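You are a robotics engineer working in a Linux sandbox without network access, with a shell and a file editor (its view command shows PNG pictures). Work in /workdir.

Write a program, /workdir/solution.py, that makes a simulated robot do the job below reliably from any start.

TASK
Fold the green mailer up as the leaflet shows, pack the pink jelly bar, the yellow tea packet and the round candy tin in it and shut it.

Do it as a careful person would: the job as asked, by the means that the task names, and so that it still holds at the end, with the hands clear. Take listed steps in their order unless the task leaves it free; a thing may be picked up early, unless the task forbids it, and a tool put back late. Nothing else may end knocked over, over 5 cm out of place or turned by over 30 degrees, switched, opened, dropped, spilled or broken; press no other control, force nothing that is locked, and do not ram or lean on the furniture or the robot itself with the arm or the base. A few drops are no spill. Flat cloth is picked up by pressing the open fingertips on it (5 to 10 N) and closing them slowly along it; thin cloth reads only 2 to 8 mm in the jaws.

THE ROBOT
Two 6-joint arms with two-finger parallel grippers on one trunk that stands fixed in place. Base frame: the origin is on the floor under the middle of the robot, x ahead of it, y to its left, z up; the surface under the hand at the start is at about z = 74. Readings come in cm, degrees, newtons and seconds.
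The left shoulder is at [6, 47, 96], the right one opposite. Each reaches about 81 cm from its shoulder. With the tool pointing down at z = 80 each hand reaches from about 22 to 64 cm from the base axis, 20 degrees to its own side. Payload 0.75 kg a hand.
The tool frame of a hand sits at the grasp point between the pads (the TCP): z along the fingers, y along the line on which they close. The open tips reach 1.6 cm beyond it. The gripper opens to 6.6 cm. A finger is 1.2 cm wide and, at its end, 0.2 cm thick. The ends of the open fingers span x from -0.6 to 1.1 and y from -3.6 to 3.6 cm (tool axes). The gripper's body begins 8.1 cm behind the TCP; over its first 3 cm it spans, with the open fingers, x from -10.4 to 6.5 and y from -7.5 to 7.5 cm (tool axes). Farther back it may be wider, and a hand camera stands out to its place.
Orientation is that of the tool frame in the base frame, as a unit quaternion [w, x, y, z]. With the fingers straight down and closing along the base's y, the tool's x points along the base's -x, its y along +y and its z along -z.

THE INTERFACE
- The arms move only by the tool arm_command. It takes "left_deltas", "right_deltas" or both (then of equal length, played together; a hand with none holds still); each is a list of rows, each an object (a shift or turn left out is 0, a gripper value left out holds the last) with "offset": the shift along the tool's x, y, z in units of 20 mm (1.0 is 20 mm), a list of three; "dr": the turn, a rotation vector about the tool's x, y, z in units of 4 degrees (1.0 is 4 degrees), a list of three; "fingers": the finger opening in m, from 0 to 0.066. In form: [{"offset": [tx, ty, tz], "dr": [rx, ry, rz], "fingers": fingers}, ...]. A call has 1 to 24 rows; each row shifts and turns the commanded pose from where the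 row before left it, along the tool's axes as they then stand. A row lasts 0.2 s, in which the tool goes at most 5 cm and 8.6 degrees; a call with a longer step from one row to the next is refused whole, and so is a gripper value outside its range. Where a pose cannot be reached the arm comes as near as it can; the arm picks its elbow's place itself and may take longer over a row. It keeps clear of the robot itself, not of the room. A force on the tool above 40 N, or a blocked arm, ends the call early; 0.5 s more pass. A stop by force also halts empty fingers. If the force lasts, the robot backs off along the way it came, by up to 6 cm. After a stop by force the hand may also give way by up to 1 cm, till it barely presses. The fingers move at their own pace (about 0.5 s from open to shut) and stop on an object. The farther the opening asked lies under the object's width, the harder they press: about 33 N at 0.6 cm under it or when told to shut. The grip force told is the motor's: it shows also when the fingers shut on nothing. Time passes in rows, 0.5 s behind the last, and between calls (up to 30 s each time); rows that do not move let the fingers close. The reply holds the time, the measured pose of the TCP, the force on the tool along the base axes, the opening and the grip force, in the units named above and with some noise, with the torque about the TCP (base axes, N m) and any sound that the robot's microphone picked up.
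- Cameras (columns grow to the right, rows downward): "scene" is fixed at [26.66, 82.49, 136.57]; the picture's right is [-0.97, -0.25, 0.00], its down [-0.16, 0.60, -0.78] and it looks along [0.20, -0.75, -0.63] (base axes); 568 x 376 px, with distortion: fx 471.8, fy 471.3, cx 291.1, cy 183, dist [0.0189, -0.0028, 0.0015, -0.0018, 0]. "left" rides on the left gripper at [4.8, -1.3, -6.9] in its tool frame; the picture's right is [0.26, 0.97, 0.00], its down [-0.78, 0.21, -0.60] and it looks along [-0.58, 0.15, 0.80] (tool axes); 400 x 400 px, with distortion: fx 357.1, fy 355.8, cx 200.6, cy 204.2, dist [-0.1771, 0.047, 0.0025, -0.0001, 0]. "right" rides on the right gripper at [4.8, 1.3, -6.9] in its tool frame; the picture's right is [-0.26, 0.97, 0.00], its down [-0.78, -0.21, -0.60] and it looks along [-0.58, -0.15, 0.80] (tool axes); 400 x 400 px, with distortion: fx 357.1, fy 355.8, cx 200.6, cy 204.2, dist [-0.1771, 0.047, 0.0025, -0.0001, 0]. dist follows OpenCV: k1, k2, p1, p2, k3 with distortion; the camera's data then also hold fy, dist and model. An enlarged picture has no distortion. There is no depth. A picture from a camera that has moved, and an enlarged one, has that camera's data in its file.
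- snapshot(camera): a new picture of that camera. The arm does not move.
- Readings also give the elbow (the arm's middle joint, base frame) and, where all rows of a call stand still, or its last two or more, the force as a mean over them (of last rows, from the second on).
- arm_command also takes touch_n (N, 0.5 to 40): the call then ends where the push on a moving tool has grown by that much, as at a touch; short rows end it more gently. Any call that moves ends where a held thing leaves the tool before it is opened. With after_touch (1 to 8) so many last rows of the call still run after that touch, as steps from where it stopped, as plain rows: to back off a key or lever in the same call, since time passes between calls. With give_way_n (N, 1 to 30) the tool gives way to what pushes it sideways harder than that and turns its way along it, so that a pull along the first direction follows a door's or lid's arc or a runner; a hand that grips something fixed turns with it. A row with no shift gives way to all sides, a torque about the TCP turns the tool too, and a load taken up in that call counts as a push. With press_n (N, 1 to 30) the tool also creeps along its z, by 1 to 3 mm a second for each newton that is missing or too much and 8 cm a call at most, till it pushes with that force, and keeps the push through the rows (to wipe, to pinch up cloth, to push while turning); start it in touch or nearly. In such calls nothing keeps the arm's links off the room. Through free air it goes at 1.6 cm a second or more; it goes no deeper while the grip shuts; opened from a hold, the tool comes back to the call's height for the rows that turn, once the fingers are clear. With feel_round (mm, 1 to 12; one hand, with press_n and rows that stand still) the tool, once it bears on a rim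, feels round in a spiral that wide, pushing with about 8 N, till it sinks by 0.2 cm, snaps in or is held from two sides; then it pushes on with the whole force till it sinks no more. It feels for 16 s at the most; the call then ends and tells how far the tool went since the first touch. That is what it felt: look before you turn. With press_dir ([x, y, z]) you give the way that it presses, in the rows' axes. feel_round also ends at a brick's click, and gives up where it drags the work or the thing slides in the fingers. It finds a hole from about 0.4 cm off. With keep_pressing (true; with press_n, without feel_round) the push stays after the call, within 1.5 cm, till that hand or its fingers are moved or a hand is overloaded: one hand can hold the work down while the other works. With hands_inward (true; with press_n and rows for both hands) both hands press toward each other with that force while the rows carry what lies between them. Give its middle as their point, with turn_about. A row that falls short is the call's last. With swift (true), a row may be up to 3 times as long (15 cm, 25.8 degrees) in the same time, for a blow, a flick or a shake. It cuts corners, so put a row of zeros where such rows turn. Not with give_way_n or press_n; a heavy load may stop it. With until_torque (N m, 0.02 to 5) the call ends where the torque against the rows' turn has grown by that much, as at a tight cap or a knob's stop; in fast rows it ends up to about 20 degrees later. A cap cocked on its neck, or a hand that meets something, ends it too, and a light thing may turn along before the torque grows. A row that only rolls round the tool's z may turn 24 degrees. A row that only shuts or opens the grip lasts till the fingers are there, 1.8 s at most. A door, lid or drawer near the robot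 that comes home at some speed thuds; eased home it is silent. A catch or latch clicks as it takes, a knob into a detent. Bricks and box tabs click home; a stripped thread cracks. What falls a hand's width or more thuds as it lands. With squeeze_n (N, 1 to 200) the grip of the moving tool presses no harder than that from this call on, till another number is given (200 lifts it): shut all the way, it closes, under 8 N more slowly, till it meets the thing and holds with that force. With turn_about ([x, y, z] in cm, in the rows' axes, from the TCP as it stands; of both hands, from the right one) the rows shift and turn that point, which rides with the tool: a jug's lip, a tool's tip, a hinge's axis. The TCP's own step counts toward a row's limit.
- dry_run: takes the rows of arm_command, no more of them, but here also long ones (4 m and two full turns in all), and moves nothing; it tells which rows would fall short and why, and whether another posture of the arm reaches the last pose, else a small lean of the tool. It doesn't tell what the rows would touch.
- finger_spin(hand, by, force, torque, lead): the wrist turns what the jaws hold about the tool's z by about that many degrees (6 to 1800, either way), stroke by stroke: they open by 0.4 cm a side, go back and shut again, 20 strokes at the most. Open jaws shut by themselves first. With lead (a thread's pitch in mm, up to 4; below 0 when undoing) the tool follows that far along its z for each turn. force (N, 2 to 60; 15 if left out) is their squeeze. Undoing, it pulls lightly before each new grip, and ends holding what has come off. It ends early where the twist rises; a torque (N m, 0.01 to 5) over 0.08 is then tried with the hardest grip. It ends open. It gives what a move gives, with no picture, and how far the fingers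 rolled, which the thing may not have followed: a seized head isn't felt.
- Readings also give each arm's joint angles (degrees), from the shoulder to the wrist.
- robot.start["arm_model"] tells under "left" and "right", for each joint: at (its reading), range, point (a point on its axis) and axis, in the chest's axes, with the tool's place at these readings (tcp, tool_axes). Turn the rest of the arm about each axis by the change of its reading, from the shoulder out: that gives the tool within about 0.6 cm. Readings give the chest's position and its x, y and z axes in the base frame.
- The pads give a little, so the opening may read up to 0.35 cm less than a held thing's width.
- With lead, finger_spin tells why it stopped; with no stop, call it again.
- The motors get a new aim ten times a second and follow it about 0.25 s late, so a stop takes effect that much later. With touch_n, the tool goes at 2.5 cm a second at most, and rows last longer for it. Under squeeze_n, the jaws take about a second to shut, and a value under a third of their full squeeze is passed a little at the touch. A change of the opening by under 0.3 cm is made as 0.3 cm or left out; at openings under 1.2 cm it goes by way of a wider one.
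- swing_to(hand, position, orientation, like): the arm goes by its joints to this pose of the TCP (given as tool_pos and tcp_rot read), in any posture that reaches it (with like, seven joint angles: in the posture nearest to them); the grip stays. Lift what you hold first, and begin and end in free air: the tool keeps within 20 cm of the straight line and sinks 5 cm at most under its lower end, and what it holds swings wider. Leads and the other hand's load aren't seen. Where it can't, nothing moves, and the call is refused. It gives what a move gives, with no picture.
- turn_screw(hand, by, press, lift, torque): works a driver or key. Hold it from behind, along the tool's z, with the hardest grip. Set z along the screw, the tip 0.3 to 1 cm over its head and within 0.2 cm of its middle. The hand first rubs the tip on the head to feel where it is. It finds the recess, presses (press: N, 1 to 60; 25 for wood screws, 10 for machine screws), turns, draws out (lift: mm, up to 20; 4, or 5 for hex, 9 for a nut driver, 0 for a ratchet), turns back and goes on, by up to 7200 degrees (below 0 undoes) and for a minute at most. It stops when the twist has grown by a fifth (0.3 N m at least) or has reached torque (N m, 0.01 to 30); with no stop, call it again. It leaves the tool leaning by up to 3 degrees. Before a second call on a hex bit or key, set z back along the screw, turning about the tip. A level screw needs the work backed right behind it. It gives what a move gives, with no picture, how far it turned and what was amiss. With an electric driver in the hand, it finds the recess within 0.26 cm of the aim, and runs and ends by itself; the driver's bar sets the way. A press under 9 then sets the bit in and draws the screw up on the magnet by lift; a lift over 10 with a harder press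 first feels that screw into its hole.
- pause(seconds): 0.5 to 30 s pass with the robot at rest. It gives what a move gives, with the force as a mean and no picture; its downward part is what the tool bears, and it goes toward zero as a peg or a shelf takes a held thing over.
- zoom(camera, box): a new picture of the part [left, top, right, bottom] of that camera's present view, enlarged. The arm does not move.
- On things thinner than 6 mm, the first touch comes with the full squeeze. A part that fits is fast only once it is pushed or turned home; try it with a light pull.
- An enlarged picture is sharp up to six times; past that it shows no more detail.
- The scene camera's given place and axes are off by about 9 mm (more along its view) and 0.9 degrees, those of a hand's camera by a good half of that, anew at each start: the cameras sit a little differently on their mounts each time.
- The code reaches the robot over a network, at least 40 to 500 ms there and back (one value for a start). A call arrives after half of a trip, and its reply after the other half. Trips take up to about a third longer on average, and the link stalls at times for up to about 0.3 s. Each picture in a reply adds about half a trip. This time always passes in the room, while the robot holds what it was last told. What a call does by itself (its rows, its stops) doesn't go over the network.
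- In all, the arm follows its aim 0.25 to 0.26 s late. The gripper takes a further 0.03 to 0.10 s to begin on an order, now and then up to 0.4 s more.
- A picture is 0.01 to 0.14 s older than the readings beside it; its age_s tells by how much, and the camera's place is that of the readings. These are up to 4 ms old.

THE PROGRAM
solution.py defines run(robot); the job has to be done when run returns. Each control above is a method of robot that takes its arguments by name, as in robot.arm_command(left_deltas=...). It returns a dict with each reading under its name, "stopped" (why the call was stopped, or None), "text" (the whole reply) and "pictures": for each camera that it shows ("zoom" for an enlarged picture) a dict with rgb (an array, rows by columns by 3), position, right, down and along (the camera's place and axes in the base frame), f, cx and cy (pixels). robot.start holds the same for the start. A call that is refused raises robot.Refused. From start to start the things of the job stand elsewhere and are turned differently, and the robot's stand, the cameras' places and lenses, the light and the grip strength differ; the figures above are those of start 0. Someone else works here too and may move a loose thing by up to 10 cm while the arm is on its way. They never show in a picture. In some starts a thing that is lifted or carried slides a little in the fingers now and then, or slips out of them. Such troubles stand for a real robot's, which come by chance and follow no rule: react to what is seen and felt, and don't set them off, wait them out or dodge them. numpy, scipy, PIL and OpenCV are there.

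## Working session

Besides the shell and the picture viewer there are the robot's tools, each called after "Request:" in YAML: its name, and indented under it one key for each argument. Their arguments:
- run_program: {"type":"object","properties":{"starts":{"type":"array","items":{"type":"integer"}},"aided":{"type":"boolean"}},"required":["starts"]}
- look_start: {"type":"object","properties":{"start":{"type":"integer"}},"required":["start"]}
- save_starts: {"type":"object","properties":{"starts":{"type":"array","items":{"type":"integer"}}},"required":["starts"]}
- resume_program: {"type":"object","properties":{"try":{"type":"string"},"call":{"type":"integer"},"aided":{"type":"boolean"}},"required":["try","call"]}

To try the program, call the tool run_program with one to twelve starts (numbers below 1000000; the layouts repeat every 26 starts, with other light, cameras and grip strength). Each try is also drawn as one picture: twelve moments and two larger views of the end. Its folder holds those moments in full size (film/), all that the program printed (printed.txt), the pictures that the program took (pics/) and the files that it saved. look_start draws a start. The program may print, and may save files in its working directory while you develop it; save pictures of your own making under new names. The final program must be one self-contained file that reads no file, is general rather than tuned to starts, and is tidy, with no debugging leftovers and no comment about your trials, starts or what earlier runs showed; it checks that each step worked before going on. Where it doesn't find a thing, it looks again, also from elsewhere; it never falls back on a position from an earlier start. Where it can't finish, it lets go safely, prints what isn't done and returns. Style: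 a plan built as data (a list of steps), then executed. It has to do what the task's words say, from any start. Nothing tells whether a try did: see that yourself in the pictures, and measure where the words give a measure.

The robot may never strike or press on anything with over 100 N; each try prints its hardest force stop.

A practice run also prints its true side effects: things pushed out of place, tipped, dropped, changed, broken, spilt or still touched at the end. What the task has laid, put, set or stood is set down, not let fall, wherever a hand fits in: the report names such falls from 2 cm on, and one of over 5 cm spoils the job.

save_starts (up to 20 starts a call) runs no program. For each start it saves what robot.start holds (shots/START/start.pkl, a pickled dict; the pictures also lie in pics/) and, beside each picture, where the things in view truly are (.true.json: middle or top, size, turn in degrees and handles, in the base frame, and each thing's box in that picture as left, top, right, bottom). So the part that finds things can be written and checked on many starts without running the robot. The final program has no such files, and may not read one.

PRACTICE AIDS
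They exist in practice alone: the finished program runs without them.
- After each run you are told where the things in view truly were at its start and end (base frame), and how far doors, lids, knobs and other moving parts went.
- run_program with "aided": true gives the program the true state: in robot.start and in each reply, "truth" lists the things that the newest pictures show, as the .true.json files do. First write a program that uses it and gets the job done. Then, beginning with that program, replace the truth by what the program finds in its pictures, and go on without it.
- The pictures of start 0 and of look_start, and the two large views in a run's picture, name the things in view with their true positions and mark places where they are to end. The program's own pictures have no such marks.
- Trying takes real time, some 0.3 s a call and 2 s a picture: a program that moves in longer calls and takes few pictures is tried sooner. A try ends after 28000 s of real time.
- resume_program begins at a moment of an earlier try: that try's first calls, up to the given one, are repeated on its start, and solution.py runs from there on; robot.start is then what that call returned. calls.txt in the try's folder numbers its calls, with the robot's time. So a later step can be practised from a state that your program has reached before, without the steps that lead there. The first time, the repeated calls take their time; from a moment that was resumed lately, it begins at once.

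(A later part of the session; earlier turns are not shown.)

```bash
cd /workdir; cat src/arm.py src/model.py
```

```text
from functools import lru_cache
from itertools import combinations, product

import cv2
import numpy as np
from scipy.spatial import ConvexHull
from scipy.spatial.transform import Rotation

HANDS = ("left", "right")
TABLE_Z = 74.0
UP = np.array([0.0, 0.0, 1.0])


def unit(v):
    v = np.asarray(v, float)
    return v / np.linalg.norm(v)


def rot(vector):
    return cv2.Rodrigues(np.asarray(vector, float))[0]


def rotvec(matrix):
    return Rotation.from_matrix(matrix).as_rotvec()


def rx(a):
    c, s = np.cos(a), np.sin(a)
    return np.array([[1, 0, 0], [0, c, -s], [0, s, c]])


def ry(a):
    c, s = np.cos(a), np.sin(a)
    return np.array([[c, 0, s], [0, 1, 0], [-s, 0, c]])


def rz(a):
    c, s = np.cos(a), np.sin(a)
    return np.array([[c, -s, 0], [s, c, 0], [0, 0, 1]])


def frame(R=np.eye(3), p=(0, 0, 0)):
    T = np.eye(4)
    T[:3, :3], T[:3, 3] = R, p
    return T


def inverse(T):
    return frame(T[:3, :3].T, -T[:3, :3].T @ T[:3, 3])


def apply(T, points):
    return np.asarray(points, float) @ T[:3, :3].T + T[:3, 3]


def blend(A, B, t):
    turn = rotvec(A[:3, :3].T @ B[:3, :3])
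    return frame(A[:3, :3] @ rot(turn * t), A[:3, 3] + (B[:3, 3] - A[:3, 3]) * t)


def gap(A, B):
    """Distance (cm) and angle (degrees) between two poses."""
    cosine = (np.trace(A[:3, :3].T @ B[:3, :3]) - 1) / 2
    return np.linalg.norm(A[:3, 3] - B[:3, 3]), np.degrees(np.arccos(np.clip(cosine, -1, 1)))


class Kinematics:
    """One arm's joints (radians), in the sense of the right arm; the left arm is its mirror image."""

    FLANGE = ry(np.pi / 2)
    STIFFNESS = np.array([150, 265, 227, 30, 37, 10.4])

    def __init__(self, hand, start):
        model = start["arm_model"][hand]
        points = np.array(model["point"])
        self.sense = np.array([-1, 1, 1, -1, 1, -1] if hand == "left" else [1] * 6)
        self.shoulder = points[1] + np.round(start["chest position"], 1)
        upper = points[3] - points[1]
        self.upper = np.linalg.norm(upper)
        self.kink = np.arctan2(np.hypot(*upper[:2]), upper[2]) - np.radians(model["at"][1])
        self.fore = np.linalg.norm(points[5] - points[3])
        self.wrist = np.linalg.norm(np.array(model["tcp"]) - points[5])
        self.limits = np.radians(np.delete(model["range"], 2, axis=0))

    def joints(self, reading):
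        return np.radians(np.delete(reading, 2)) * self.sense

    def links(self, q):
        """The elbow, the wrist's centre and the tool's pose."""
        base = rz(q[0])
        elbow = self.shoulder + base @ ry(q[1] + self.kink) @ UP * self.upper
        fore = base @ ry(q[1] + q[2] - np.pi / 2)
        wrist = elbow + fore[:, 0] * self.fore
        hand = fore @ rx(q[3]) @ ry(q[4]) @ rx(q[5])
        return elbow, wrist, frame(hand @ self.FLANGE, wrist + hand[:, 0] * self.wrist)

    def pose(self, q):
        return self.links(q)[2]

    def give(self, q, point, force):
        """How far the soft joints' aims must lie ahead for the tool to push with this force at this point."""
        local = apply(inverse(self.pose(q)), point)
        levers = np.array([apply(self.pose(q + 1e-4 * step), local) - point for step in np.eye(6)]) / 1e-4
        return levers @ force / 100 / self.STIFFNESS

    def solve_all(self, poses):
        """For tool poses (elbow up, wrist bent down): the joints, and how far (cm) each is within reach."""
        w = poses[..., :3, 3] - poses[..., :3, 2] * self.wrist - self.shoulder
        spare = self.upper + self.fore - np.linalg.norm(w, axis=-1)
        reach = np.clip(self.upper + self.fore - spare, 15, self.upper + self.fore - 1e-6)
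        inner = np.arccos((self.upper ** 2 + reach ** 2 - self.fore ** 2) / (2 * self.upper * reach))
        q0 = np.arctan2(w[..., 1], w[..., 0])
        q1 = np.arctan2(np.hypot(w[..., 0], w[..., 1]), w[..., 2]) - inner - self.kink
        q2 = np.arccos((reach ** 2 - self.upper ** 2 - self.fore ** 2) / (2 * self.upper * self.fore)) + self.kink
        c0, s0, c, s = np.cos(q0), np.sin(q0), np.sin(q1 + q2), -np.cos(q1 + q2)
        fore = np.stack([c0 * c, s0 * c, -s, -s0, c0, 0 * c, c0 * s, s0 * s, c], axis=-1).reshape(*q0.shape, 3, 3)
        M = fore @ poses[..., :3, :3] @ self.FLANGE.T
        return np.stack([q0, q1, q2, np.arctan2(M[..., 1, 0], -M[..., 2, 0]), np.arccos(np.clip(M[..., 0, 0], -1, 1)),
                         np.arctan2(M[..., 0, 1], M[..., 0, 2])], axis=-1), spare

    def solve(self, pose):
        """The joints for one pose, or None out of reach."""
        q, spare = self.solve_all(pose)
        return q if spare > 0.05 else None


# The mailer's frame: origin on the table under the middle of its floor, x toward the lid, y to the left.
CARD = 0.3


def mirrored(half):
    return half + [(x, -y) for x, y in reversed(half)]


def mailer_panels():
    """name -> (parent, a point of the crease, the direction away from it, outline) in the flat blank."""
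    notch = [(-10.95 + np.cos(a), np.sin(a)) for a in np.linspace(np.pi / 2, 0.2, 5)]
    corner = [(23.9 + 2 * np.cos(a), 4.7 + 2 * np.sin(a)) for a in np.linspace(0, np.pi / 2, 6)]
    ear = [(5.35, 8.0), (10.55, 8.0), (10.4, 10.2), (8.95, 12.5), (5.75, 12.5), (5.35, 12.1)]
    wing = [(11.15, 7.2), (20.0, 7.2), (18.3, 11.85), (15.2, 11.85), (13.6, 10.85), (12.3, 9.7), (11.5, 8.5)]
    panels = {
        "floor": (None, (0, 0), (0, 0), mirrored([(5.15, 8.33), (-5.15, 8.33)])),
        "front": ("floor", (-5.15, 0), (-1, 0), mirrored([(-5.15, 8.0), (-10.95, 8.0)] + notch)),
        "back": ("floor", (5.15, 0), (1, 0), mirrored([(10.95, 8.0), (5.15, 8.0)])),
        "lid": ("back", (10.95, 0), (1, 0), mirrored([(20.8, 7.2), (10.95, 7.2)])),
        "flap": ("lid", (20.8, 0), (1, 0), mirrored(corner + [(20.8, 6.7)])),
    }
    for side, s in (("left", 1), ("right", -1)):
        for name, parent, crease, outline in (
                ("front ear", "front", 8.0, [(-x, y) for x, y in ear]),
                ("back ear", "back", 8.0, ear),
                ("wing", "lid", 7.2, wing),
                ("outer", "floor", 8.33, [(-5.2, 8.33), (5.2, 8.33), (5.2, 14.13), (-5.2, 14.13)]),
                ("top", side + " outer", 14.13, [(-4.8, 14.13), (4.8, 14.13), (4.8, 14.79), (-4.8, 14.79)]),
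                ("inner", side + " top", 14.79, [(-4.8, 14.79), (4.8, 14.79), (4.5, 20.44), (-4.5, 20.44)])):
            panels[f"{side} {name}"] = (parent, (0, s * crease), (0, s), [(x, s * y) for x, y in outline])
    return panels


PANELS = mailer_panels()
NAMES = list(PANELS)
SLOTS = [[(x, s * y) for x, y in ((-1.1, 7.44), (1.1, 7.44), (1.1, 7.92), (-1.1, 7.92))] for s in (1, -1)]
GRID, GRID_ORIGIN = 40, np.array([-12.0, -22.0])


def panel_chart():
    """The flat blank as a raster of panel numbers (-1: no card)."""
    chart = np.full((44 * GRID, 40 * GRID), -1, np.int16)
    shapes = [(PANELS[name][3], k) for k, name in enumerate(NAMES)] + [(slot, -1) for slot in SLOTS]
    for outline, number in shapes:
        cv2.fillPoly(chart, [np.round((np.array(outline) - GRID_ORIGIN) * GRID).astype(np.int32)], number)
    return chart


CHART = panel_chart()


def panel_at(xy):
    cell = np.round((np.nan_to_num(xy) - GRID_ORIGIN) * GRID)
    return CHART[np.clip(cell[..., 1], 0, CHART.shape[0] - 1).astype(int), np.clip(cell[..., 0], 0, CHART.shape[1] - 1).astype(int)]


def edge_samples(spacing=0.35):
    """Points on the blank's cut edges: panel number, place, outward direction."""
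    found = []
    for outline, number in [(PANELS[name][3], k) for k, name in enumerate(NAMES)] + [(slot, 0) for slot in SLOTS]:
        corners = np.array(outline)
        for a, b in zip(corners, np.roll(corners, -1, axis=0)):
            count = int(round(np.linalg.norm(b - a) / spacing))
            for t in (np.arange(count) + 0.5) / max(count, 1):
                point, normal = a + (b - a) * t, unit([b[1] - a[1], a[0] - b[0]])
                for outward in (normal, -normal):
                    if panel_at(point + 0.07 * outward) < 0 and panel_at(point - 0.07 * outward) == number:
                        found.append([number, *point, *outward])
    found = np.array(found)
    return found[:, 0].astype(int), found[:, 1:3], found[:, 3:5]


EDGE_PANEL, EDGE_POINT, EDGE_OUT = edge_samples()


def panel_frames(folds, base=np.eye(4)):
    """For each panel, the transform from the flat blank to its place with these folds (degrees)."""
    frames = {"floor": base}
    for name, (parent, crease, away, _) in PANELS.items():
        if parent:
            R = rot(np.array([away[1], -away[0], 0.0]) * np.radians(folds.get(name, 0.0)))
            pivot = np.array([*crease, CARD / 2])
            frames[name] = frames[parent] @ frame(R, pivot - R @ pivot)
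    return frames


def cast(frames, origin, rays):
    """For each ray: how far (in ray lengths) it goes before it meets card, and whether that is a green face."""
    depth, green = np.full(len(rays), np.inf), np.zeros(len(rays), bool)
    for number, name in enumerate(NAMES):
        T = frames[name]
        o, d = T[:3, :3].T @ (origin - T[:3, 3]), rays @ T[:3, :3]
        rise = np.where(np.abs(d[:, 2]) < 1e-6, 1e-6, d[:, 2])
        levels = np.linspace(CARD, 0, 4) if o[2] > CARD / 2 else np.linspace(0, CARD, 4)
        for k, level in enumerate(levels):
            t = (level - o[2]) / rise
            hit = (t > 0) & (t < depth) & (panel_at(o[:2] + t[:, None] * d[:, :2]) == number)
            depth[hit], green[hit] = t[hit], k == 0
    return depth, green


def cuboid(x, y, z):
    return np.array([[a, b, c] for a in x for b in y for c in z], float)


TIP = np.array([0.25, 0.0, 1.78])


def hand_hulls(hand, opening):
    """The gripper as convex parts (corner points in the tool's frame)."""
    half = opening / 2
    sections = [(1.78, (-0.35, 0.85), (0.0, 0.2)), (-3.6, (-2.3, 2.0), (0.4, 2.45)), (-5.3, (-2.9, 2.6), (0.55, 2.55)),
                (-7.0, (-1.9, 1.9), (0.6, 2.55))]
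    finger = np.vstack([cuboid(x, (half + y[0], half + y[1]), [z]) for z, x, y in sections])
    side = -1.4 if hand == "left" else 1.4
    return [finger, finger * [1, -1, 1], cuboid((-2, 2), (-7.5, 7.5), (-6.9, -9.5)),
            cuboid((-3.6, 3.3), (-3, 3), (-8.3, -20)), cuboid((2, 6.5), (side - 1.2, side + 1.2), (-6.5, -8.8)),
            np.vstack([cuboid([x], (-2.2, 2.2), [z]) for x, z in ((-10.2, -8.1), (-11.7, -10.6), (-7.5, -13), (-3.6, -12.5), (-6.3, -10))])]


def hull_planes(points):
    return np.unique(ConvexHull(points).equations.round(4), axis=0)


def wire(points, spacing=1.0):
    """Points along the edges of a convex body."""
    edges = {tuple(sorted(pair)) for face in ConvexHull(points).simplices for pair in combinations(face, 2)}
    return np.vstack([np.linspace(points[a], points[b], int(np.linalg.norm(points[a] - points[b]) / spacing) + 2)
                      for a, b in edges])


@lru_cache(None)
def hand_shape(hand, opening):
    """The gripper's parts as planes, its corners, and points on its edges."""
    hulls = hand_hulls(hand, opening)
    return [hull_planes(hull) for hull in hulls], np.vstack(hulls), np.vstack([wire(hull, 1.5) for hull in hulls])


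def card_points(spacing=0.8):
    grid = np.stack(np.meshgrid(np.arange(-11, 26, spacing), np.arange(-21, 21, spacing)), axis=-1).reshape(-1, 2)
    flat = np.vstack([grid, EDGE_POINT[::2] - 0.1 * EDGE_OUT[::2]])
    return {name: np.insert(flat[panel_at(flat) == k], 2, CARD / 2, axis=1) for k, name in enumerate(NAMES)}


CARD_POINTS = card_points()
```

```bash
cd /workdir; cat src/motion.py src/cell.py
```

```text
class Trouble(Exception):
    """A step did not work and cannot be repeated."""


class Stopped(Trouble):
    """A move was cut short."""


def off_body(hand, pose, opening, margin=0.0):
    x, _, z = apply(pose, hand_shape(hand, np.ceil(opening))[2]).T
    return not np.any((x < 17.8 + margin) & (z < 83.8 + margin))


class Arm:
    """Keeps track of one arm's commanded pose and aims past each joint's friction and sag."""

    def __init__(self, hand, start):
        self.hand = hand
        self.kin = Kinematics(hand, start)
        self.trim = np.zeros((2, 6))
        self.way = np.zeros(6)
        self.offset = np.zeros(6)
        self.read(start)
        self.aim = self.pose.copy()
        self.opening = 6.6
        self.goal = None
        self.unsure = True

    def read(self, reply):
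        w, x, y, z = reply[self.hand + "_tcp_rot"]
        self.pose = frame(Rotation.from_quat([x, y, z, w]).as_matrix(), reply[self.hand + "_tool_pos"])
        self.q = self.kin.joints(reply[self.hand + "_joint angles"])
        solved = self.kin.solve(self.pose)
        if solved is not None and np.abs(solved - self.q).max() < np.radians(0.4):
            self.q = (self.q + 2 * solved) / 3
        self.width = reply[self.hand + "_gripper_width"]
        self.force = np.array(reply[self.hand + "_force"])

    def lose(self):
        """After a stop the commanded pose is only roughly known."""
        self.aim, self.goal, self.unsure = self.kin.pose(self.q + self.lead(self.q, 0) / 2), None, True

    @property
    def true(self):
        return self.kin.pose(self.q + self.offset)

    def solve(self, pose):
        q = self.kin.solve(pose)
        return None if q is None else q - self.offset

    def allows(self, q, opening):
        """Whether the robot takes an aim for these true joint angles: in range and clear of its own body."""
        if q is None or np.any(np.abs(np.degrees(q - self.offset))[[1, 3, 4, 5]] > [69, 170, 120, 170]):
            return False
        return off_body(self.hand, self.kin.pose(q - self.offset), opening, 0.6)

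    def lead(self, q, way):
        """How far the command must lie ahead of the joints for them to move this way (0: to rest)."""
        reach = np.hypot(*(self.kin.links(q)[1] - self.kin.shoulder)[:2])
        rising = np.radians([0.2, -0.15, 0.12, 0.2, 0.2, 0.2]) + self.trim[0]
        falling = np.radians([-0.18, -0.1 - 0.044 * reach, -0.7, -0.18, -0.33, -0.22]) + self.trim[1]
        return (rising + falling) / 2 + way * (rising - falling) / 2

    def commands(self, last, path, rest):
        """Commanded poses that make the joints follow a path of joint angles."""
        aims = []
        for q in path:
            step = q - last
            moving = np.abs(step) > np.radians(0.03)
            self.way = np.where(moving, np.sign(step), self.way)
            last = np.where(moving, q, last)
            aims.append(self.kin.pose(q + self.lead(q, self.way)))
        if rest:
            aims += [aims[-1]] * 2 + [self.kin.pose(path[-1] + self.lead(path[-1], 0.4 * self.way))]
        return aims

    def learn(self, start, goal):
        """After a move through free air: take over part of what the joints have missed."""
        for j in np.flatnonzero(np.abs(self.q - start) > np.radians(0.15)):
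            miss = np.clip(goal[j] - self.q[j], -0.006, 0.006)
            self.trim[0 if self.way[j] > 0 else 1, j] += 0.3 * miss
        self.trim = np.clip(self.trim, -0.01, 0.01)

    def row(self, aim, opening):
        shift = self.aim[:3, :3].T @ (aim[:3, 3] - self.aim[:3, 3])
        turn = np.degrees(rotvec(self.aim[:3, :3].T @ aim[:3, :3]))
        self.aim = aim
        return {"offset": (shift / 2).tolist(), "dr": (turn / 4).tolist(), "fingers": float(np.clip(opening, 0, 6.6)) / 100}


class Arms:
    """Plays paths of tool poses, as the motors read them, on one or both arms."""

    def __init__(self, robot):
        self.robot = robot
        self.arm = {hand: Arm(hand, robot.start) for hand in HANDS}
        self.text = ""

    def __getitem__(self, hand):
        return self.arm[hand]

    def take(self, reply):
        for arm in self.arm.values():
            arm.read(reply)
        self.text += reply["text"]
        return reply

    def swing(self, hand, pose):
        """Go by the joints; this also sets the commanded pose to a known value."""
        x, y, z, w = Rotation.from_matrix(pose[:3, :3]).as_quat()
        arm = self.arm[hand]
        like = np.insert(np.degrees(arm.kin.solve(pose)) * arm.kin.sense, 2, 0.0)
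        self.take(self.robot.swing_to(hand=hand, position=pose[:3, 3].tolist(), orientation=[w, x, y, z],
                                      like=like.tolist()))
        arm.aim, arm.goal, arm.unsure = pose.copy(), None, False

    def settle(self, hand):
        """In free air: where the hand is not where it was sent, set its commanded pose anew."""
        arm = self.arm[hand]
        if arm.unsure or arm.goal is not None and np.any(np.array(gap(arm.kin.pose(arm.goal), arm.pose)) > (0.8, 2.5)):
            try:
                self.swing(hand, arm.kin.pose(arm.q + arm.lead(arm.q, 0)))
            except self.robot.Refused:
                arm.unsure = True
            arm.goal = arm.q

    def play(self, paths, openings=None, pushes=None, rest=True, free=False, **options):
        """Each path has one pose a row; openings (cm) are one value or one a row."""
        count = max(len(path) for path in paths.values())
        aims, grips, joints, before = {}, {}, {}, {}
        for hand, path in paths.items():
            arm = self.arm[hand]
            joints[hand] = [arm.solve(pose) for pose in list(path) + [path[-1]] * (count - len(path))]
            if any(q is None for q in joints[hand]):
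                raise Trouble(f"the {hand} hand does not reach")
            for k, (point, force) in enumerate((pushes or {}).get(hand, [])):
                if np.any(force):
                    joints[hand][k] = joints[hand][k] + arm.kin.give(joints[hand][k] + arm.offset, point, force)
            joints[hand][len(path):] = [joints[hand][len(path) - 1]] * (count - len(path))
            before[hand] = arm.q if arm.goal is None else arm.goal
            arm.goal = joints[hand][-1]
            aims[hand] = arm.commands(before[hand], joints[hand], rest)
            grip = list(np.atleast_1d((openings or {}).get(hand, arm.opening)))
            grips[hand] = grip + [grip[-1]] * (len(aims[hand]) - len(grip))
            if not all(off_body(hand, aim, width) for aim, width in zip(aims[hand], grips[hand])):
                arm.goal = None
                raise Trouble(f"the {hand} hand would meet the robot")
            arm.opening = grip[-1]
        rows = {hand: [] for hand in paths}
        for k in range(len(next(iter(aims.values())))):
            starts = {hand: self.arm[hand].aim for hand in paths}
            parts = int(max(max(d / 4.8, a / 8.3) for d, a in (gap(starts[h], aims[h][k]) for h in paths))) + 1
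            for part in range(1, parts + 1):
                for hand in paths:
                    rows[hand].append(self.arm[hand].row(blend(starts[hand], aims[hand][k], part / parts), grips[hand][k]))
        total = len(next(iter(rows.values())))
        for chunk in np.array_split(np.arange(total), (total + 23) // 24):
            deltas = {hand + "_deltas": [rows[hand][k] for k in chunk] for hand in paths}
            reply = self.take(self.robot.arm_command(**deltas, **options))
            if reply["stopped"] or "out of reach" in reply["text"]:
                slipped = "left the tool" in (reply["stopped"] or "")
                for hand in paths if slipped else HANDS:
                    self.arm[hand].lose()
                if slipped:
                    return reply
                raise Stopped(reply["stopped"] or "a hand fell short")
        if free:
            for hand in paths:
                self.arm[hand].learn(before[hand], joints[hand][-1])
        return reply


def line(A, B, step=3.0, turn=7.0):
    """Poses from A (left out) to B, at most step cm and turn degrees apart."""
    distance, angle = gap(A, B)
    count = int(max(distance / step, angle / turn)) + 1
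    return [blend(A, B, (k + 1) / count) for k in range(count)]


def tool_axes(roll, lean=(0, 0)):
    """Fingers down with the hand's camera looking along the bearing roll (degrees); lean then moves
    the wrist over by so many degrees toward x and y."""
    return rot(np.radians([-lean[1], lean[0], 0])) @ rz(np.radians(roll)) @ np.diag([-1.0, 1.0, -1.0])


# A key is one pose of a hand in the mailer's frame: the place of a fingertip (finger -1 or 1; 0 is midway between
# them), the hand's roll and lean, the opening, and the force with which the tip pushes.
POINT, ROLL, LEAN, OPENING, FINGER, PUSH = slice(0, 3), 3, slice(4, 6), 6, 7, slice(8, 11)
OPEN = 6.6


def key(point, roll=0, lean=(0, 0), opening=0, finger=0, push=(0, 0, 0)):
    return np.array([*point, roll, *lean, opening, finger, *push], float)


def moved(k, shift=(0, 0, 0), push=(0, 0, 0), opening=None):
    return key(k[POINT] + shift, k[ROLL], k[LEAN], k[OPENING] if opening is None else opening, k[FINGER], push)


def mirror(k, side):
    return k * [1, side, 1, side, 1, side, 1, side, 1, side, 1]


def key_pose(k):
    R = tool_axes(k[ROLL], k[LEAN])
    return frame(R, k[POINT] - R @ (TIP + [0, k[FINGER] * k[OPENING] / 2, 0]))


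def carried(k, T):
    """The key after a rigid motion."""
    axes = T[:3, :3] @ tool_axes(k[ROLL], k[LEAN])
    lean = np.degrees(np.arccos(min(-axes[2, 2], 1))) * unit(1e-9 - axes[:2, 2])
    rest = tool_axes(k[ROLL], lean).T @ axes
    return key(apply(T, k[POINT]), k[ROLL] - np.degrees(np.arctan2(rest[1, 0], rest[0, 0])), lean,
               k[OPENING], k[FINGER], k[PUSH])


def turned(k, point, turn):
    """The key turned about a point by a rotation vector (degrees)."""
    R = rot(np.radians(turn))
    return carried(k, frame(R, point - R @ point))


def set_on(k, level, force=0):
    """The key raised or lowered till the fingers bear on this level."""
    lowest = apply(key_pose(k), np.vstack(hand_hulls("left", k[OPENING])[:2]))[:, 2].min()
    return moved(k, (0, 0, level - lowest), (0, 0, -force))


def between(a, b, step, turn):
    count = int(max(np.linalg.norm(b[POINT] - a[POINT]) / step, gap(key_pose(a), key_pose(b))[1] / turn,
                    abs(b[ROLL] - a[ROLL]) / turn, abs(b[OPENING] - a[OPENING]) / 1.6,
                    np.abs(b[PUSH] - a[PUSH]).max() / 6)) + 1
    return [a + (b - a) * (k + 1) / count for k in range(count)]


def standing(place):
    """The mailer's frame for a place on the table (x, y, heading)."""
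    return frame(rz(np.radians(place[2])), (*place[:2], TABLE_Z))


def other(hand):
    return HANDS[hand == "left"]


class Cell:
    """Both arms, what is known of the things on the table, and moves among them."""

    HOME = {"left": frame(tool_axes(0), (24, 52, 96)), "right": frame(tool_axes(0), (28, -30, 100))}

    def __init__(self, robot):
        self.robot = robot
        self.arms = Arms(robot)
        self.box = np.eye(4)
        self.folds = {}
        self.things = {}
        self.keys = {}
        self.load = {}
        self.leaflet_x = 59.0

    def obstacles(self, hand):
        frames = panel_frames(self.folds, self.box)
        arm = self.arms[other(hand)]
        elbow, wrist, pose = arm.kin.links(arm.q + arm.offset)
        forearm = np.linspace(wrist, elbow, 12)[:, None] + 4 * np.vstack([np.eye(3), -np.eye(3)])
        body = apply(pose, hand_shape(arm.hand, round(arm.opening))[2])
        return np.vstack([apply(frames[name], points) for name, points in CARD_POINTS.items()]
                         + [body, forearm.reshape(-1, 3), *self.things.values()])

    def clearance(self, hand, pose, opening, cloud):
        planes, corners, _ = hand_shape(hand, round(2 * max(opening, self.arms[hand].width * (hand in self.load))) / 2)
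        if hand in self.load:
            planes, corners = planes + [self.load[hand][0]], np.vstack([corners, self.load[hand][1]])
        local = apply(inverse(pose), cloud)
        local = local[(np.abs(local - [-2.5, 0, -9]) < [13, 11, 14]).all(axis=1)]
        x, _, z = apply(pose, corners).T
        gaps = [3.0, z.min() - TABLE_Z, (self.leaflet_x + 0.3 * (z - TABLE_Z) - x).min()]
        if len(local):
            gaps += [(local @ part[:, :3].T + part[:, 3]).max(axis=1).min() for part in planes]
        return min(gaps)

    def route(self, hand, goal, opening):
        """Joint paths through free air from where the hand is to a pose: away, across, and in."""
        arm, cloud = self.arms[hand], self.obstacles(hand)
        ends = [arm.q + arm.offset, arm.kin.solve(goal)]
        if not arm.allows(ends[1], opening):
            raise Trouble(f"the {hand} hand does not reach")
        openings = [arm.opening, opening]

        def stretch(a, b):
            fine = [arm.kin.pose(a + (b - a) * t) for t in np.linspace(0, 1, 5)]
            count = int(4 * max(max(d / 3.8, t / 7.6) for d, t in map(gap, fine, fine[1:]))) + 1
            return list(np.linspace(a, b, count + 1)[1:])

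        def free(a, b, widths, margins):
            count = 2 * len(stretch(a, b))
            for t in np.random.default_rng(0).permutation(count) + 1:
                q = a + (b - a) * t / count
                margin = margins[0] + (margins[1] - margins[0]) * t / count
                if any(not arm.allows(q, w) or self.clearance(hand, arm.kin.pose(q), w, cloud) < margin for w in widths):
                    return False
            return True

        gates = []
        for q, width in zip(ends, openings):
            pose = arm.kin.pose(q)
            near = min(self.clearance(hand, pose, width, cloud) - 0.3, 1.2)
            inward = unit((arm.kin.shoulder - pose[:3, 3]) * [1, 1, 0])
            shifts = [UP * up - pose[:3, 2] * back + inward * pull
                      for up, back, pull in product((0, 2.5, 6, 11, 17), (0, 3, 8), (0, 6))]
            tries = [(np.linalg.norm(s), arm.kin.solve(frame(pose[:3, :3], pose[:3, 3] + s))) for s in shifts]
            gates.append([(cost, gate) for cost, gate in tries
                          if arm.allows(gate, width) and free(q, gate, [width], (min(near, 0.3), 1.2))])
        pairs = sorted(product(*gates), key=lambda pair: pair[0][0] + pair[1][0])
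        for middle in ([], [arm.kin.solve(self.HOME[hand])]):
            for (_, first), (_, last) in pairs:
                stops = [first, *middle, last]
                if all(free(a, b, set(openings), (1.2, 1.2)) for a, b in zip(stops, stops[1:])):
                    away = stretch(ends[0], first) if first is not ends[0] else []
                    across = sum((stretch(a, b) for a, b in zip(stops, stops[1:])), [])
                    path = away + across + stretch(last, ends[1])
                    return [arm.kin.pose(q) for q in path], [openings[0]] * len(away) + [opening]
        raise Trouble(f"the {hand} hand finds no free way")

    def reach(self, hand, pose, opening):
        self.arms.settle(hand)
        path, openings = self.route(hand, pose, opening)
        self.arms.play({hand: path}, {hand: openings}, free=True)

    def travel(self, hand, k):
        self.reach(hand, self.box @ key_pose(k), k[OPENING])
        self.keys[hand] = k

    def park(self, hand, opening=OPEN):
        self.reach(hand, self.HOME[hand], opening)

    def follow(self, hand, keys, step=1.5, turn=7.5, grip=None, rest=False, **options):
        """Move from the hand's last key through these, pushing as they say."""
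        rows = []
        for k in keys:
            rows += between(self.keys[hand], k, step, turn)
            self.keys[hand] = k
        self.arms.play({hand: [self.box @ key_pose(k) for k in rows]},
                       {hand: [k[OPENING] for k in rows] if grip is None else grip},
                       {hand: [(apply(self.box, k[POINT]), self.box[:3, :3] @ k[PUSH]) for k in rows]}, rest, **options)

    def regrip(self, hand):
        """Note where a gripping hand truly is on the mailer."""
        k = self.keys[hand]
        self.keys[hand] = carried(k, inverse(self.box) @ self.arms[hand].true @ inverse(key_pose(k)))
        return self.keys[hand]

    def play(self, moves):
        for hand, keys, options in moves:
            if options is None:
                self.travel(hand, keys[0])
            else:
                self.follow(hand, keys, **options)

    def room(self, moves, places, detail=False):
        """For each place of the mailer (x, y, heading), the least room (cm) that these moves would have."""
        boxes = np.array([standing(place) for place in places])

        def placed(points):
            x, y = (boxes[:, :2, :2] @ points[:, :2].T + places[:, :2, None]).transpose(1, 0, 2)
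            return x, y, points[:, 2] + TABLE_Z

        def off_board(x, y, z):
            u, v = (np.abs(row[0] * x + row[1] * y + row[3]) for row in inverse(self.board)[:2])
            return np.minimum(np.maximum(np.maximum(u - 6, v - 12.5), z - TABLE_Z - 1),
                              np.maximum(np.maximum(u - 4, v - 11), z - TABLE_Z - 2.8)).min(axis=1)

        frames = panel_frames(self.folds)
        x, y, z = placed(np.vstack([apply(frames[name], np.insert(PANELS[name][3], 2, 0, axis=1)) for name in NAMES]))
        rooms = {'card-body': np.maximum(x - 17.5, z - 84).min(axis=1), 'card-leaflet': (self.leaflet_x + 0.3 * (z - TABLE_Z) - x).min(axis=1) + 1,
                 'card-board': off_board(x, y, z) - 0.5, 'edge': places[:, 0] - self.table_x - 3}
        for hand in HANDS:
            arm = self.arms[hand]
            keys = []
            for mover, stops, options in moves:
                for k in stops if mover == hand else ():
                    keys += [k] if options is None or not keys else between(keys[-1], k, 6, 15)
            keys = np.array(keys)
            if not len(keys):
                continue
            poses = np.array([key_pose(k) for k in keys])
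            q, spare = arm.kin.solve_all(boxes[:, None] @ poses)
            q = np.degrees(q - arm.offset)
            rooms[hand + '-reach'] = np.minimum((spare - 1) / 1.5, (68.5 - q[..., 1]) / 2).min(axis=1)
            rooms[hand + '-roll'] = (170 - np.abs(q[..., [3, 5]]).max(axis=(1, 2))) / 5
            rooms[hand + '-pitch'] = np.minimum(q[..., 4] - 8, 120 - q[..., 4]).min(axis=1) / 3
            points = np.vstack([apply(pose, hand_shape(hand, round(k[OPENING]))[1]) for pose, k in zip(poses, keys)])
            x, y, z = placed(points[points[:, 2] < 14])
            rooms[hand + '-body'] = np.maximum(x - 18.4, z - 84.4).min(axis=1)
            rooms[hand + '-leaflet'] = (self.leaflet_x + 0.3 * (z - TABLE_Z) - x).min(axis=1)
            rooms[hand + '-board'] = off_board(x, y, z)
            pressing = keys[keys[:, PUSH][:, 2] < 0]
            if len(pressing):
                rooms[hand + '-edge'] = placed(pressing[:, POINT])[0].min(axis=1) - self.table_x + 1
        return rooms if detail else np.min(list(rooms.values()), axis=0)

    def place(self):
        return np.array([*self.box[:2, 3], np.degrees(np.arctan2(self.box[1, 0], self.box[0, 0]))])

    def slide(self, place):
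        """Press the flat blank with a fingertip of each hand and draw it to a place."""
        start = self.place()
        places = np.linspace(start, place, int(np.linalg.norm((place - start) / [1.2, 1.2, 4])) + 2)
        for step in places[1:-1]:
            x = apply(standing((0, 0, step[2])), np.vstack(list(CARD_POINTS.values())))[:, 0]
            step[0] = min(max(step[0], 17.5 - x.min()), self.leaflet_x + 0.3 - x.max())
        paths = {}
        for hand, side, lean in (("left", 1, 10), ("right", -1, 30)):
            arm = self.arms[hand]
            for x, y in ((0, 11), (3, 11), (8, 10), (0, 17), (15, 6)):
                k = set_on(key((0, 0, 0), 0, (5, side * lean)), CARD)
                points = np.array([apply(standing(step), (x, side * y, 0)) for step in places])
                points += 0.03 * (points - points[0])
                poses = [frame(p=point) @ key_pose(k) for point in points]
                if points[:, 0].min() > self.table_x + 1.5 and all(arm.allows(arm.kin.solve(pose), 0) for pose in poses):
                    paths[hand] = poses, points
                    break
            else:
                raise Trouble(f"the {hand} hand finds no place to draw the mailer by")
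        for hand, (poses, _) in paths.items():
            self.reach(hand, frame(p=2 * UP) @ poses[0], 0)
        hands = list(paths)

        def go(rows, forces):
            self.arms.play(rows, None, {hand: [(apply(pose, TIP), force) for pose, force in zip(rows[hand], forces[hand])]
                                        for hand in hands}, rest=False)

        go({hand: [frame(p=UP) @ paths[hand][0][0]] + [paths[hand][0][0]] * 4 for hand in hands},
           {hand: np.outer((0, 0, 5, 9, 9), -UP) for hand in hands})
        rows = {hand: paths[hand][0][1:] for hand in hands}
        pulls = {hand: [4 * unit(step + 1e-6) - 9 * UP for step in np.diff(paths[hand][1], axis=0)] for hand in hands}
        for _ in range(3):
            go(rows, pulls)
            misses = {hand: (apply(paths[hand][0][-1], TIP) - apply(self.arms[hand].true, TIP)) * [1, 1, 0] for hand in hands}
            if max(map(np.linalg.norm, misses.values())) < 0.4:
                break
            rows = {hand: [frame(p=misses[hand]) @ rows[hand][-1]] * 3 for hand in hands}
            pulls = {hand: pulls[hand][-1:] * 3 for hand in hands}
        go({hand: [frame(p=up * UP) @ self.arms[hand].true for up in (0, 0, 1, 2)] for hand in hands},
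           {hand: np.outer((6, 0, 0, 0), -UP) for hand in hands})
        self.box = standing(place)

    def drag(self, hand, place, followed=False):
        """Draw the mailer to a place with the hand that grips it; the other hand may keep its place on it."""
        start = self.place()
        places = np.linspace(start, place, int(np.linalg.norm((place - start) / [1.5, 1.5, 5])) + 2)
        self.arms.play({h: [standing(step) @ key_pose(moved(self.keys[h], 0.3 * UP)) for step in places]
                        + [standing(place) @ key_pose(self.keys[h])] for h in (HANDS if followed else [hand])})
        self.box = standing(place)

    def spot(self, moves, enough=3.0):
        """A place near the mailer's present one where these moves have room."""
        here = self.place()
        places = np.array(list(product(np.arange(26, 49, 2.0), np.arange(0, 30, 3.0), range(-50, 51, 10))))
        for fine in (False, True):
            places = np.vstack([here, places])
            effort = np.linalg.norm((places - here) / [1, 1, 4], axis=1)
            worth = np.minimum(self.room(moves, places), enough) - 0.03 * effort
            best = places[np.argsort(-worth)[:4]]
            places = (best[:, None] + list(product((-1, 0, 1), (-1.5, 0, 1.5), (-5, 0, 5)))).reshape(-1, 3)
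        return best[0]

    def bring(self, hand, moves, followed=False):
        """With the hand that grips it, bring the mailer to where these moves have room."""
        place = self.spot([to(h, self.keys[h]) for h in (HANDS if followed else [hand])] + moves)
        if np.any(place != self.place()):
            self.drag(hand, place, followed)
        self.look()
```

```bash
cd /workdir; cat src/ops.py
```

```text
# A move is (hand, keys, options). With options None the hand travels through free air to its one key.
def cos(a):
    return np.cos(np.radians(a))


def sin(a):
    return np.sin(np.radians(a))


def to(hand, k):
    return hand, [k], None


def along(hand, keys, **options):
    return hand, list(keys), options


def side_of(hand):
    return 1 if hand == "left" else -1


def holding(hand, k, force, moves):
    """These moves, while a fingertip presses the card down."""
    k = set_on(k, CARD, force)
    return [to(hand, moved(k, 2 * UP)), along(hand, [moved(k), k], step=0.8, rest=True), *moves,
            along(hand, [moved(k), moved(k, 2.2 * UP)], step=1.0)]


def on_wall(end, radius, angle, y, off=0.0):
    """A point by the front (end -1) or back (end 1) wall, off cm outside its plane."""
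    return end * (5.15 + radius * cos(angle) + off * sin(angle)), y, CARD / 2 + radius * sin(angle) - off * cos(angle)


def front_grip(hand, y=4.5, lean=35, wall=98):
    return turned(mirror(key((-5.15, y, 2.8), -90, (0, lean)), side_of(hand)), (-5.15, 0, CARD / 2), (0, wall - 90, 0))


def back_grip(hand, wall):
    return turned(mirror(key((5.15, 6.7, 2.9), -90, (0, 55)), side_of(hand)), (5.15, 0, CARD / 2), (0, 90 - wall, 0))


def drawn_back(k, distance, opening):
    return moved(k, -distance * key_pose(k)[:3, 2], opening=opening)


def pinch(hand, k):
    return [to(hand, moved(k, (-0.5, 0, 4.5), opening=4.5)),
            along(hand, [moved(k, (-0.8, 0, 0), opening=4.5), moved(k, opening=2), k, k, k], rest=True)]


def let_go(hand, k):
    return [along(hand, [k, moved(k, (-0.4, 0, 0), opening=4.5), moved(k, (-0.5, 0, 4.5), opening=4.5)])]


def lid_key(a, y=4.8, radius=11.8):
    return key(on_wall(1, radius, a, y), max(18 - a * 1.05, -92), (-15 + min(a, 60) * 0.25, 53 + min(a, 40) * 0.35), OPEN, 1)


def under_lid(grip):
    at = lid_key
    raised = turned(turned(grip, (25.9, 0, 0), (0, 9, 0)), (25.9, -6, 0), (4, 0, 0))
    return [to('left', moved(at(0, 14), 1.5 * UP)), along('right', [raised]),
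            along('left', [at(1.5, 14), at(1.5, 9), at(2)]), along('right', [grip])]


def raise_back():
    at = lid_key
    return [along('left', [at(a) for a in (8, 18, 32, 48)], step=2), along('left', [at(a) for a in (63, 75, 88)], step=2),
            along('left', [at(a, 4) for a in (75, 55, 38)] + [at(36, 15)], step=3)]


def crease_back(rest):
    def at(a, y=3.8):
        return lid_key(a, y, 12.8)

    return [to('left', at(rest - 14, 15)), along('left', [at(rest - 14), at(rest + 5)], step=2),
            along('left', [at(a) for a in (60, 75, 90, 105, 120)], step=2), along('left', [at(a) for a in (132, 140)], step=2),
            along('left', [at(147)], step=2),
            along('left', [at(a) for a in (125, 105, 85, 66)] + [at(66, 15)], step=3)]


HOLD_BACK = key((-1, -2.5, 0), 180, (-12, -38))
HOLD_STRIP = key((0, -15.5, 0), 90, (0, -42), OPEN)


def fold_in(hand, place, start, spare):
    """Sweep a panel inward with one finger, and squeeze it against the panel that it hangs on till the fingers are
    spare cm apart. place(angle, depth, reach, opening) gives the key for a fingertip so far from their crease."""
    def at(angle, radius, behind=None):
        depth = radius * sin(angle) - 0.2 * cos(angle)
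        return place(angle, depth, radius * cos(angle) + 0.6 * sin(angle), 0 if behind is None else depth + 0.15 + behind)

    shut = place(180, spare / 2 + 0.2, -2.8, spare)
    return [to(hand, at(start - 28, 5.4)),
            along(hand, [at(a, 3.4) for a in np.linspace(start - 24, 68, 5)], step=1.2),
            along(hand, [at(72, 3.3, 1.2), at(100, 3.2, 0.9), at(125, 3.1, 0.5)], step=1.2),
            along(hand, [at(150, 2.9, 0.1)] + [shut] * 4, step=1.2),
            along(hand, [at(140, 3.0, 0.8), at(100, 3.3, 1.2), at(65, 5.3, 1.2)], step=2)]


def from_side(hand, end, hinge, heights, leans, pivot, tilt):
    """For fold_in on an upright crease of a panel that stands at the front (end -1) or back (end 1),
    tilted outward about a pivot this high."""
    def place(angle, depth, reach, opening):
        height, lean = (np.interp(angle, (70, 165), ends) for ends in (heights, leans))
        k = key((end * (5.15 - depth), hinge + reach, height), -90, (0, lean), opening, -end)
        return mirror(turned(k, (end * 5.15, 0, pivot), (0, end * tilt, 0)), side_of(hand))

    return place


def fold_ear(hand, end, wall, start=0):
    return fold_in(hand, from_side(hand, end, 8.0, (1.8, 2.8), (42, 57), CARD / 2, 90 - wall), start, 0.85)


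def fold_wing(hand, lid, start=42):
    return fold_in(hand, from_side(hand, 1, 7.2, (10.6, 11.3), (62, 70), 5.95, -lid), start, 0)


def bend_wing(hand, lid, start=0, most=88):
    def at(angle, opening=0, away=0):
        k = drawn_back(key((5.15, 7.2 + 2.9, 5.95 + 5.9), -90, (0, 46)), away, opening)
        k = turned(turned(k, (5.15, 7.2, 0), (0, 0, angle)), (5.15, 0, 5.95), (0, -lid, 0))
        return mirror(k, side_of(hand))

    back = 0.56 * most - 6
    return [to(hand, at(start, 5, 4.5)), along(hand, [at(start, 5), at(start, 2), at(start), at(start)], rest=True),
            along(hand, [at(a) for a in np.linspace(start, most, 8)[1:]]),
            along(hand, [at(a) for a in np.linspace(most, back, 4)[1:]] + [at(back, 3), at(back, 3, 4.5)], step=2)]


def rock(hand, grip, side, top=55):
    def at(angle):
        return turned(moved(grip, -0.2 * UP * (angle > 0)), (0, side * 8.33, 0), (-side * angle, 0, 0))

    return [along(hand, [at(a) for a in np.linspace(0, top, 7)[1:]], step=2), along(hand, [at(a) for a in np.linspace(top, 0, 5)[1:]], step=3)]


def strip_key(hand, y, z, lean, roll, opening=0, push=0):
    """The inner finger's tip by a side wall."""
    return mirror(key((-0.6, y, z), roll, (-4 - (roll + 174) / 15, lean), opening, 1, (0, 0, -push)), side_of(hand))


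def astride(hand, y, z, outer_z, outer_y=8.45, push=0):
    lean = np.degrees(np.arctan2(z - outer_z, outer_y - y))
    return strip_key(hand, y, z, lean, -172 + 0.6 * lean, np.hypot(z - outer_z, outer_y - y), push)


def raise_strip(hand):
    def at(angle, radius, lean):
        return strip_key(hand, 8.33 + radius * cos(angle), 0.15 + radius * sin(angle), lean, -174 + 1.8 * lean)

    return [to(hand, at(7, 14, 40)),
            along(hand, [at(8, 10.5, 40), at(25, 10, 42), at(45, 9.8, 40), at(65, 9.6, 35), at(85, 9.6, 28)], step=2)]


def roll_strip(hand):
    def at(angle, radius, lean, opening=0):
        return strip_key(hand, 8.0 + radius * cos(angle), 5.95 + radius * sin(angle), lean, -174 + 1.8 * lean, opening)

    return [along(hand, [at(110, 3.8, 24), at(135, 4.0, 15, 3), astride(hand, 4.2, 7.8, 7.0, 10.7),
                         astride(hand, 3.7, 6.4, 5.0, 9.9), astride(hand, 3.6, 5.8, 4.7, 8.6)], step=1.2),
            along(hand, [astride(hand, 3.7, 4.8, 4.1), astride(hand, 4.0, 3.6, 3.3), astride(hand, 4.5, 2.5, 2.5),
                         astride(hand, 5.2, 1.5, 1.7)], step=0.8)]


def close_strip(hand):
    return [along(hand, [astride(hand, 6.0, 1.7, 1.9), astride(hand, 6.8, 2.1, 2.2, 8.4), astride(hand, 7.5, 2.6, 2.6, 8.2),
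                         astride(hand, 7.5, 2.8, 2.8, 8.2)], step=0.6)]


def seat_tab(hand, opening=0.8):
    def at(z, push):
        return astride(hand, 7.9 - opening / 2, z, z, 7.9 + opening / 2, push)

    return [along(hand, [at(3.4, 0)] * 2), along(hand, [at(2.2, 8), at(1.4, 10)], step=0.4)]


def leave_strip(hand):
    return [along(hand, [astride(hand, 6.4, 2.6, 2.6, 9.6), astride(hand, 6.4, 8, 8, 9.6)], step=2)]


def on_lid(angle, s, y, off=0.0):
    """A point s cm from the lid's crease and off cm outside its plane; the lid stands upright at angle 0."""
    return 5.15 - s * sin(angle) + off * cos(angle), y, 5.95 + s * cos(angle) + off * sin(angle)


def open_lid(hand, start=0, end=-50):
    def at(angle, off=-0.4):
        return mirror(key(on_lid(angle, 8, 4.5, off), -130, (-30 - 0.3 * angle, 42)), side_of(hand))

    return [to(hand, at(start, -2.5)), along(hand, [at(a) for a in np.linspace(start, end, 5)], step=2),
            along(hand, [at(end / 2), at(0, -1)], step=3)]


def on_flap(lid, flap, d, y, off=0.0):
    x, _, z = on_lid(lid, 9.85, y)
    return x - d * sin(lid + flap) + off * cos(lid + flap), y, z + d * cos(lid + flap) + off * sin(lid + flap)


def fold_flap(hand, lid, most=112):
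    def at(angle, y=4.2, opening=0):
        k = key((5.15, y, 5.95 + 9.85 + 2.8), 90, (0, 82), opening)
        k = turned(turned(k, (5.15, 0, 5.95 + 9.85), (0, -angle, 0)), (5.15, 0, 5.95), (0, -lid, 0))
        return mirror(k, side_of(hand))

    back = 0.56 * most - 6
    return [to(hand, at(0, 9.5, 5)), along(hand, [at(0, opening=5), at(0, opening=2), at(0), at(0)], rest=True),
            along(hand, [at(a) for a in np.linspace(0, most, 9)[1:]]),
            along(hand, [at(a) for a in np.linspace(most, back, 4)[1:]] + [at(back, opening=3), at(back, 9.5, 3)], step=2)]


def side_grip(hand):
    return mirror(key((-0.8, 8.0, 4.0), 180, (-38, 0)), side_of(hand))


def take_side(hand):
    k = side_grip(hand)
    return [to(hand, drawn_back(k, 5.5, 3.8)), along(hand, [moved(k, opening=3.8), moved(k, opening=2), k, k], rest=True)]


def leave_side(hand, k):
    return [along(hand, [k, moved(k, opening=3), drawn_back(k, 5.5, 3)])]


def lid_grip(hand, lid, flap, d=3.5, s=7.6, off=0.15):
    """One fingertip on the flap, d cm from their crease, and the other on the lid."""
    front, back = np.array(on_flap(lid, flap, d, 0.5, 0.15)), np.array(on_lid(lid, s, 0.5, off))
    x, _, z = back - front
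    k = key(back, -90, (0, 20), np.hypot(x, z), 1)
    return mirror(turned(k, back, (0, -np.degrees(np.arctan2(z, x)), 0)), side_of(hand))


def tip_lid(hand, lid, flap):
    def at(*place):
        return lid_grip(hand, *place)

    return [to(hand, at(lid, flap - 22, 4.6, 13.0, 2.2)),
            along(hand, [at(lid, flap, 4.5, 11.4, 1.5), at(lid, 75, 4.4, 10, 1.0), at(lid, 95, 4.3, 8.5, 0.5)], step=1.0),
            along(hand, [at(lid + 6, 104, 4.3, 7.4), at(8, 109, 4.2, 6.8)], step=1.0)]


def shut_lid(hand, most=115):
    def at(*place):
        return lid_grip(hand, *place)

    return [along(hand, [at(20, 110, 4.0, 6.9), at(32, 111, 3.75, 7.0)], step=1.0), along(hand, [at(42, 112, 3.5, 7.2), at(52, most, 3.25, 7.4)], step=0.8),
            along(hand, [at(58, most, 3.05, 7.5), at(66, most, 2.7, 7.7)], step=0.5)]


def press_lid(hand):
    def at(angle, pitch, opening, off=0.15, push=0):
        point = on_lid(angle, 7.7, 0.5, off)
        return mirror(turned(key(point, -90, (0, 20), opening, 1, (0, 0, -push)), point, (0, -pitch, 0)), side_of(hand))

    return [along(hand, [at(69, 36, 3.8), at(73, 16, 4.5)], step=0.8),
            along(hand, [at(80, 0, 5), at(90, -4, 5, push=4), at(93, -4, 5, push=8)], step=0.6),
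            along(hand, [at(90, -4, 5), at(90, -4, 5, 4)], step=0.8)]


def item_key(x, y, z, opening):
    return key((x, y, z + 0.4), 180, (-22, 0), opening)


def put_in(size, y, level):
    """Lower a held thing into the mailer, slide it up to the back wall and let go."""
    def at(x, z, opening=0):
        return item_key(x, y, level + z, opening)

    x, wide = min(4.2 - size[0] / 2, 1.0), size[1] + 0.6
    last = x + (1.1 if size[0] > 7 else 0)
    return [to('right', at(x, 8.5 - level)), along('right', [at(x, 3), at(x, 0.6), at(last, 0.4), at(last, -0.1)], step=1.2, rest=True),
            along('right', [at(last, -0.1, wide)], grip=wide), along('right', [at(x, 8.5 - level, wide)], step=2.5, squeeze_n=200)]
```

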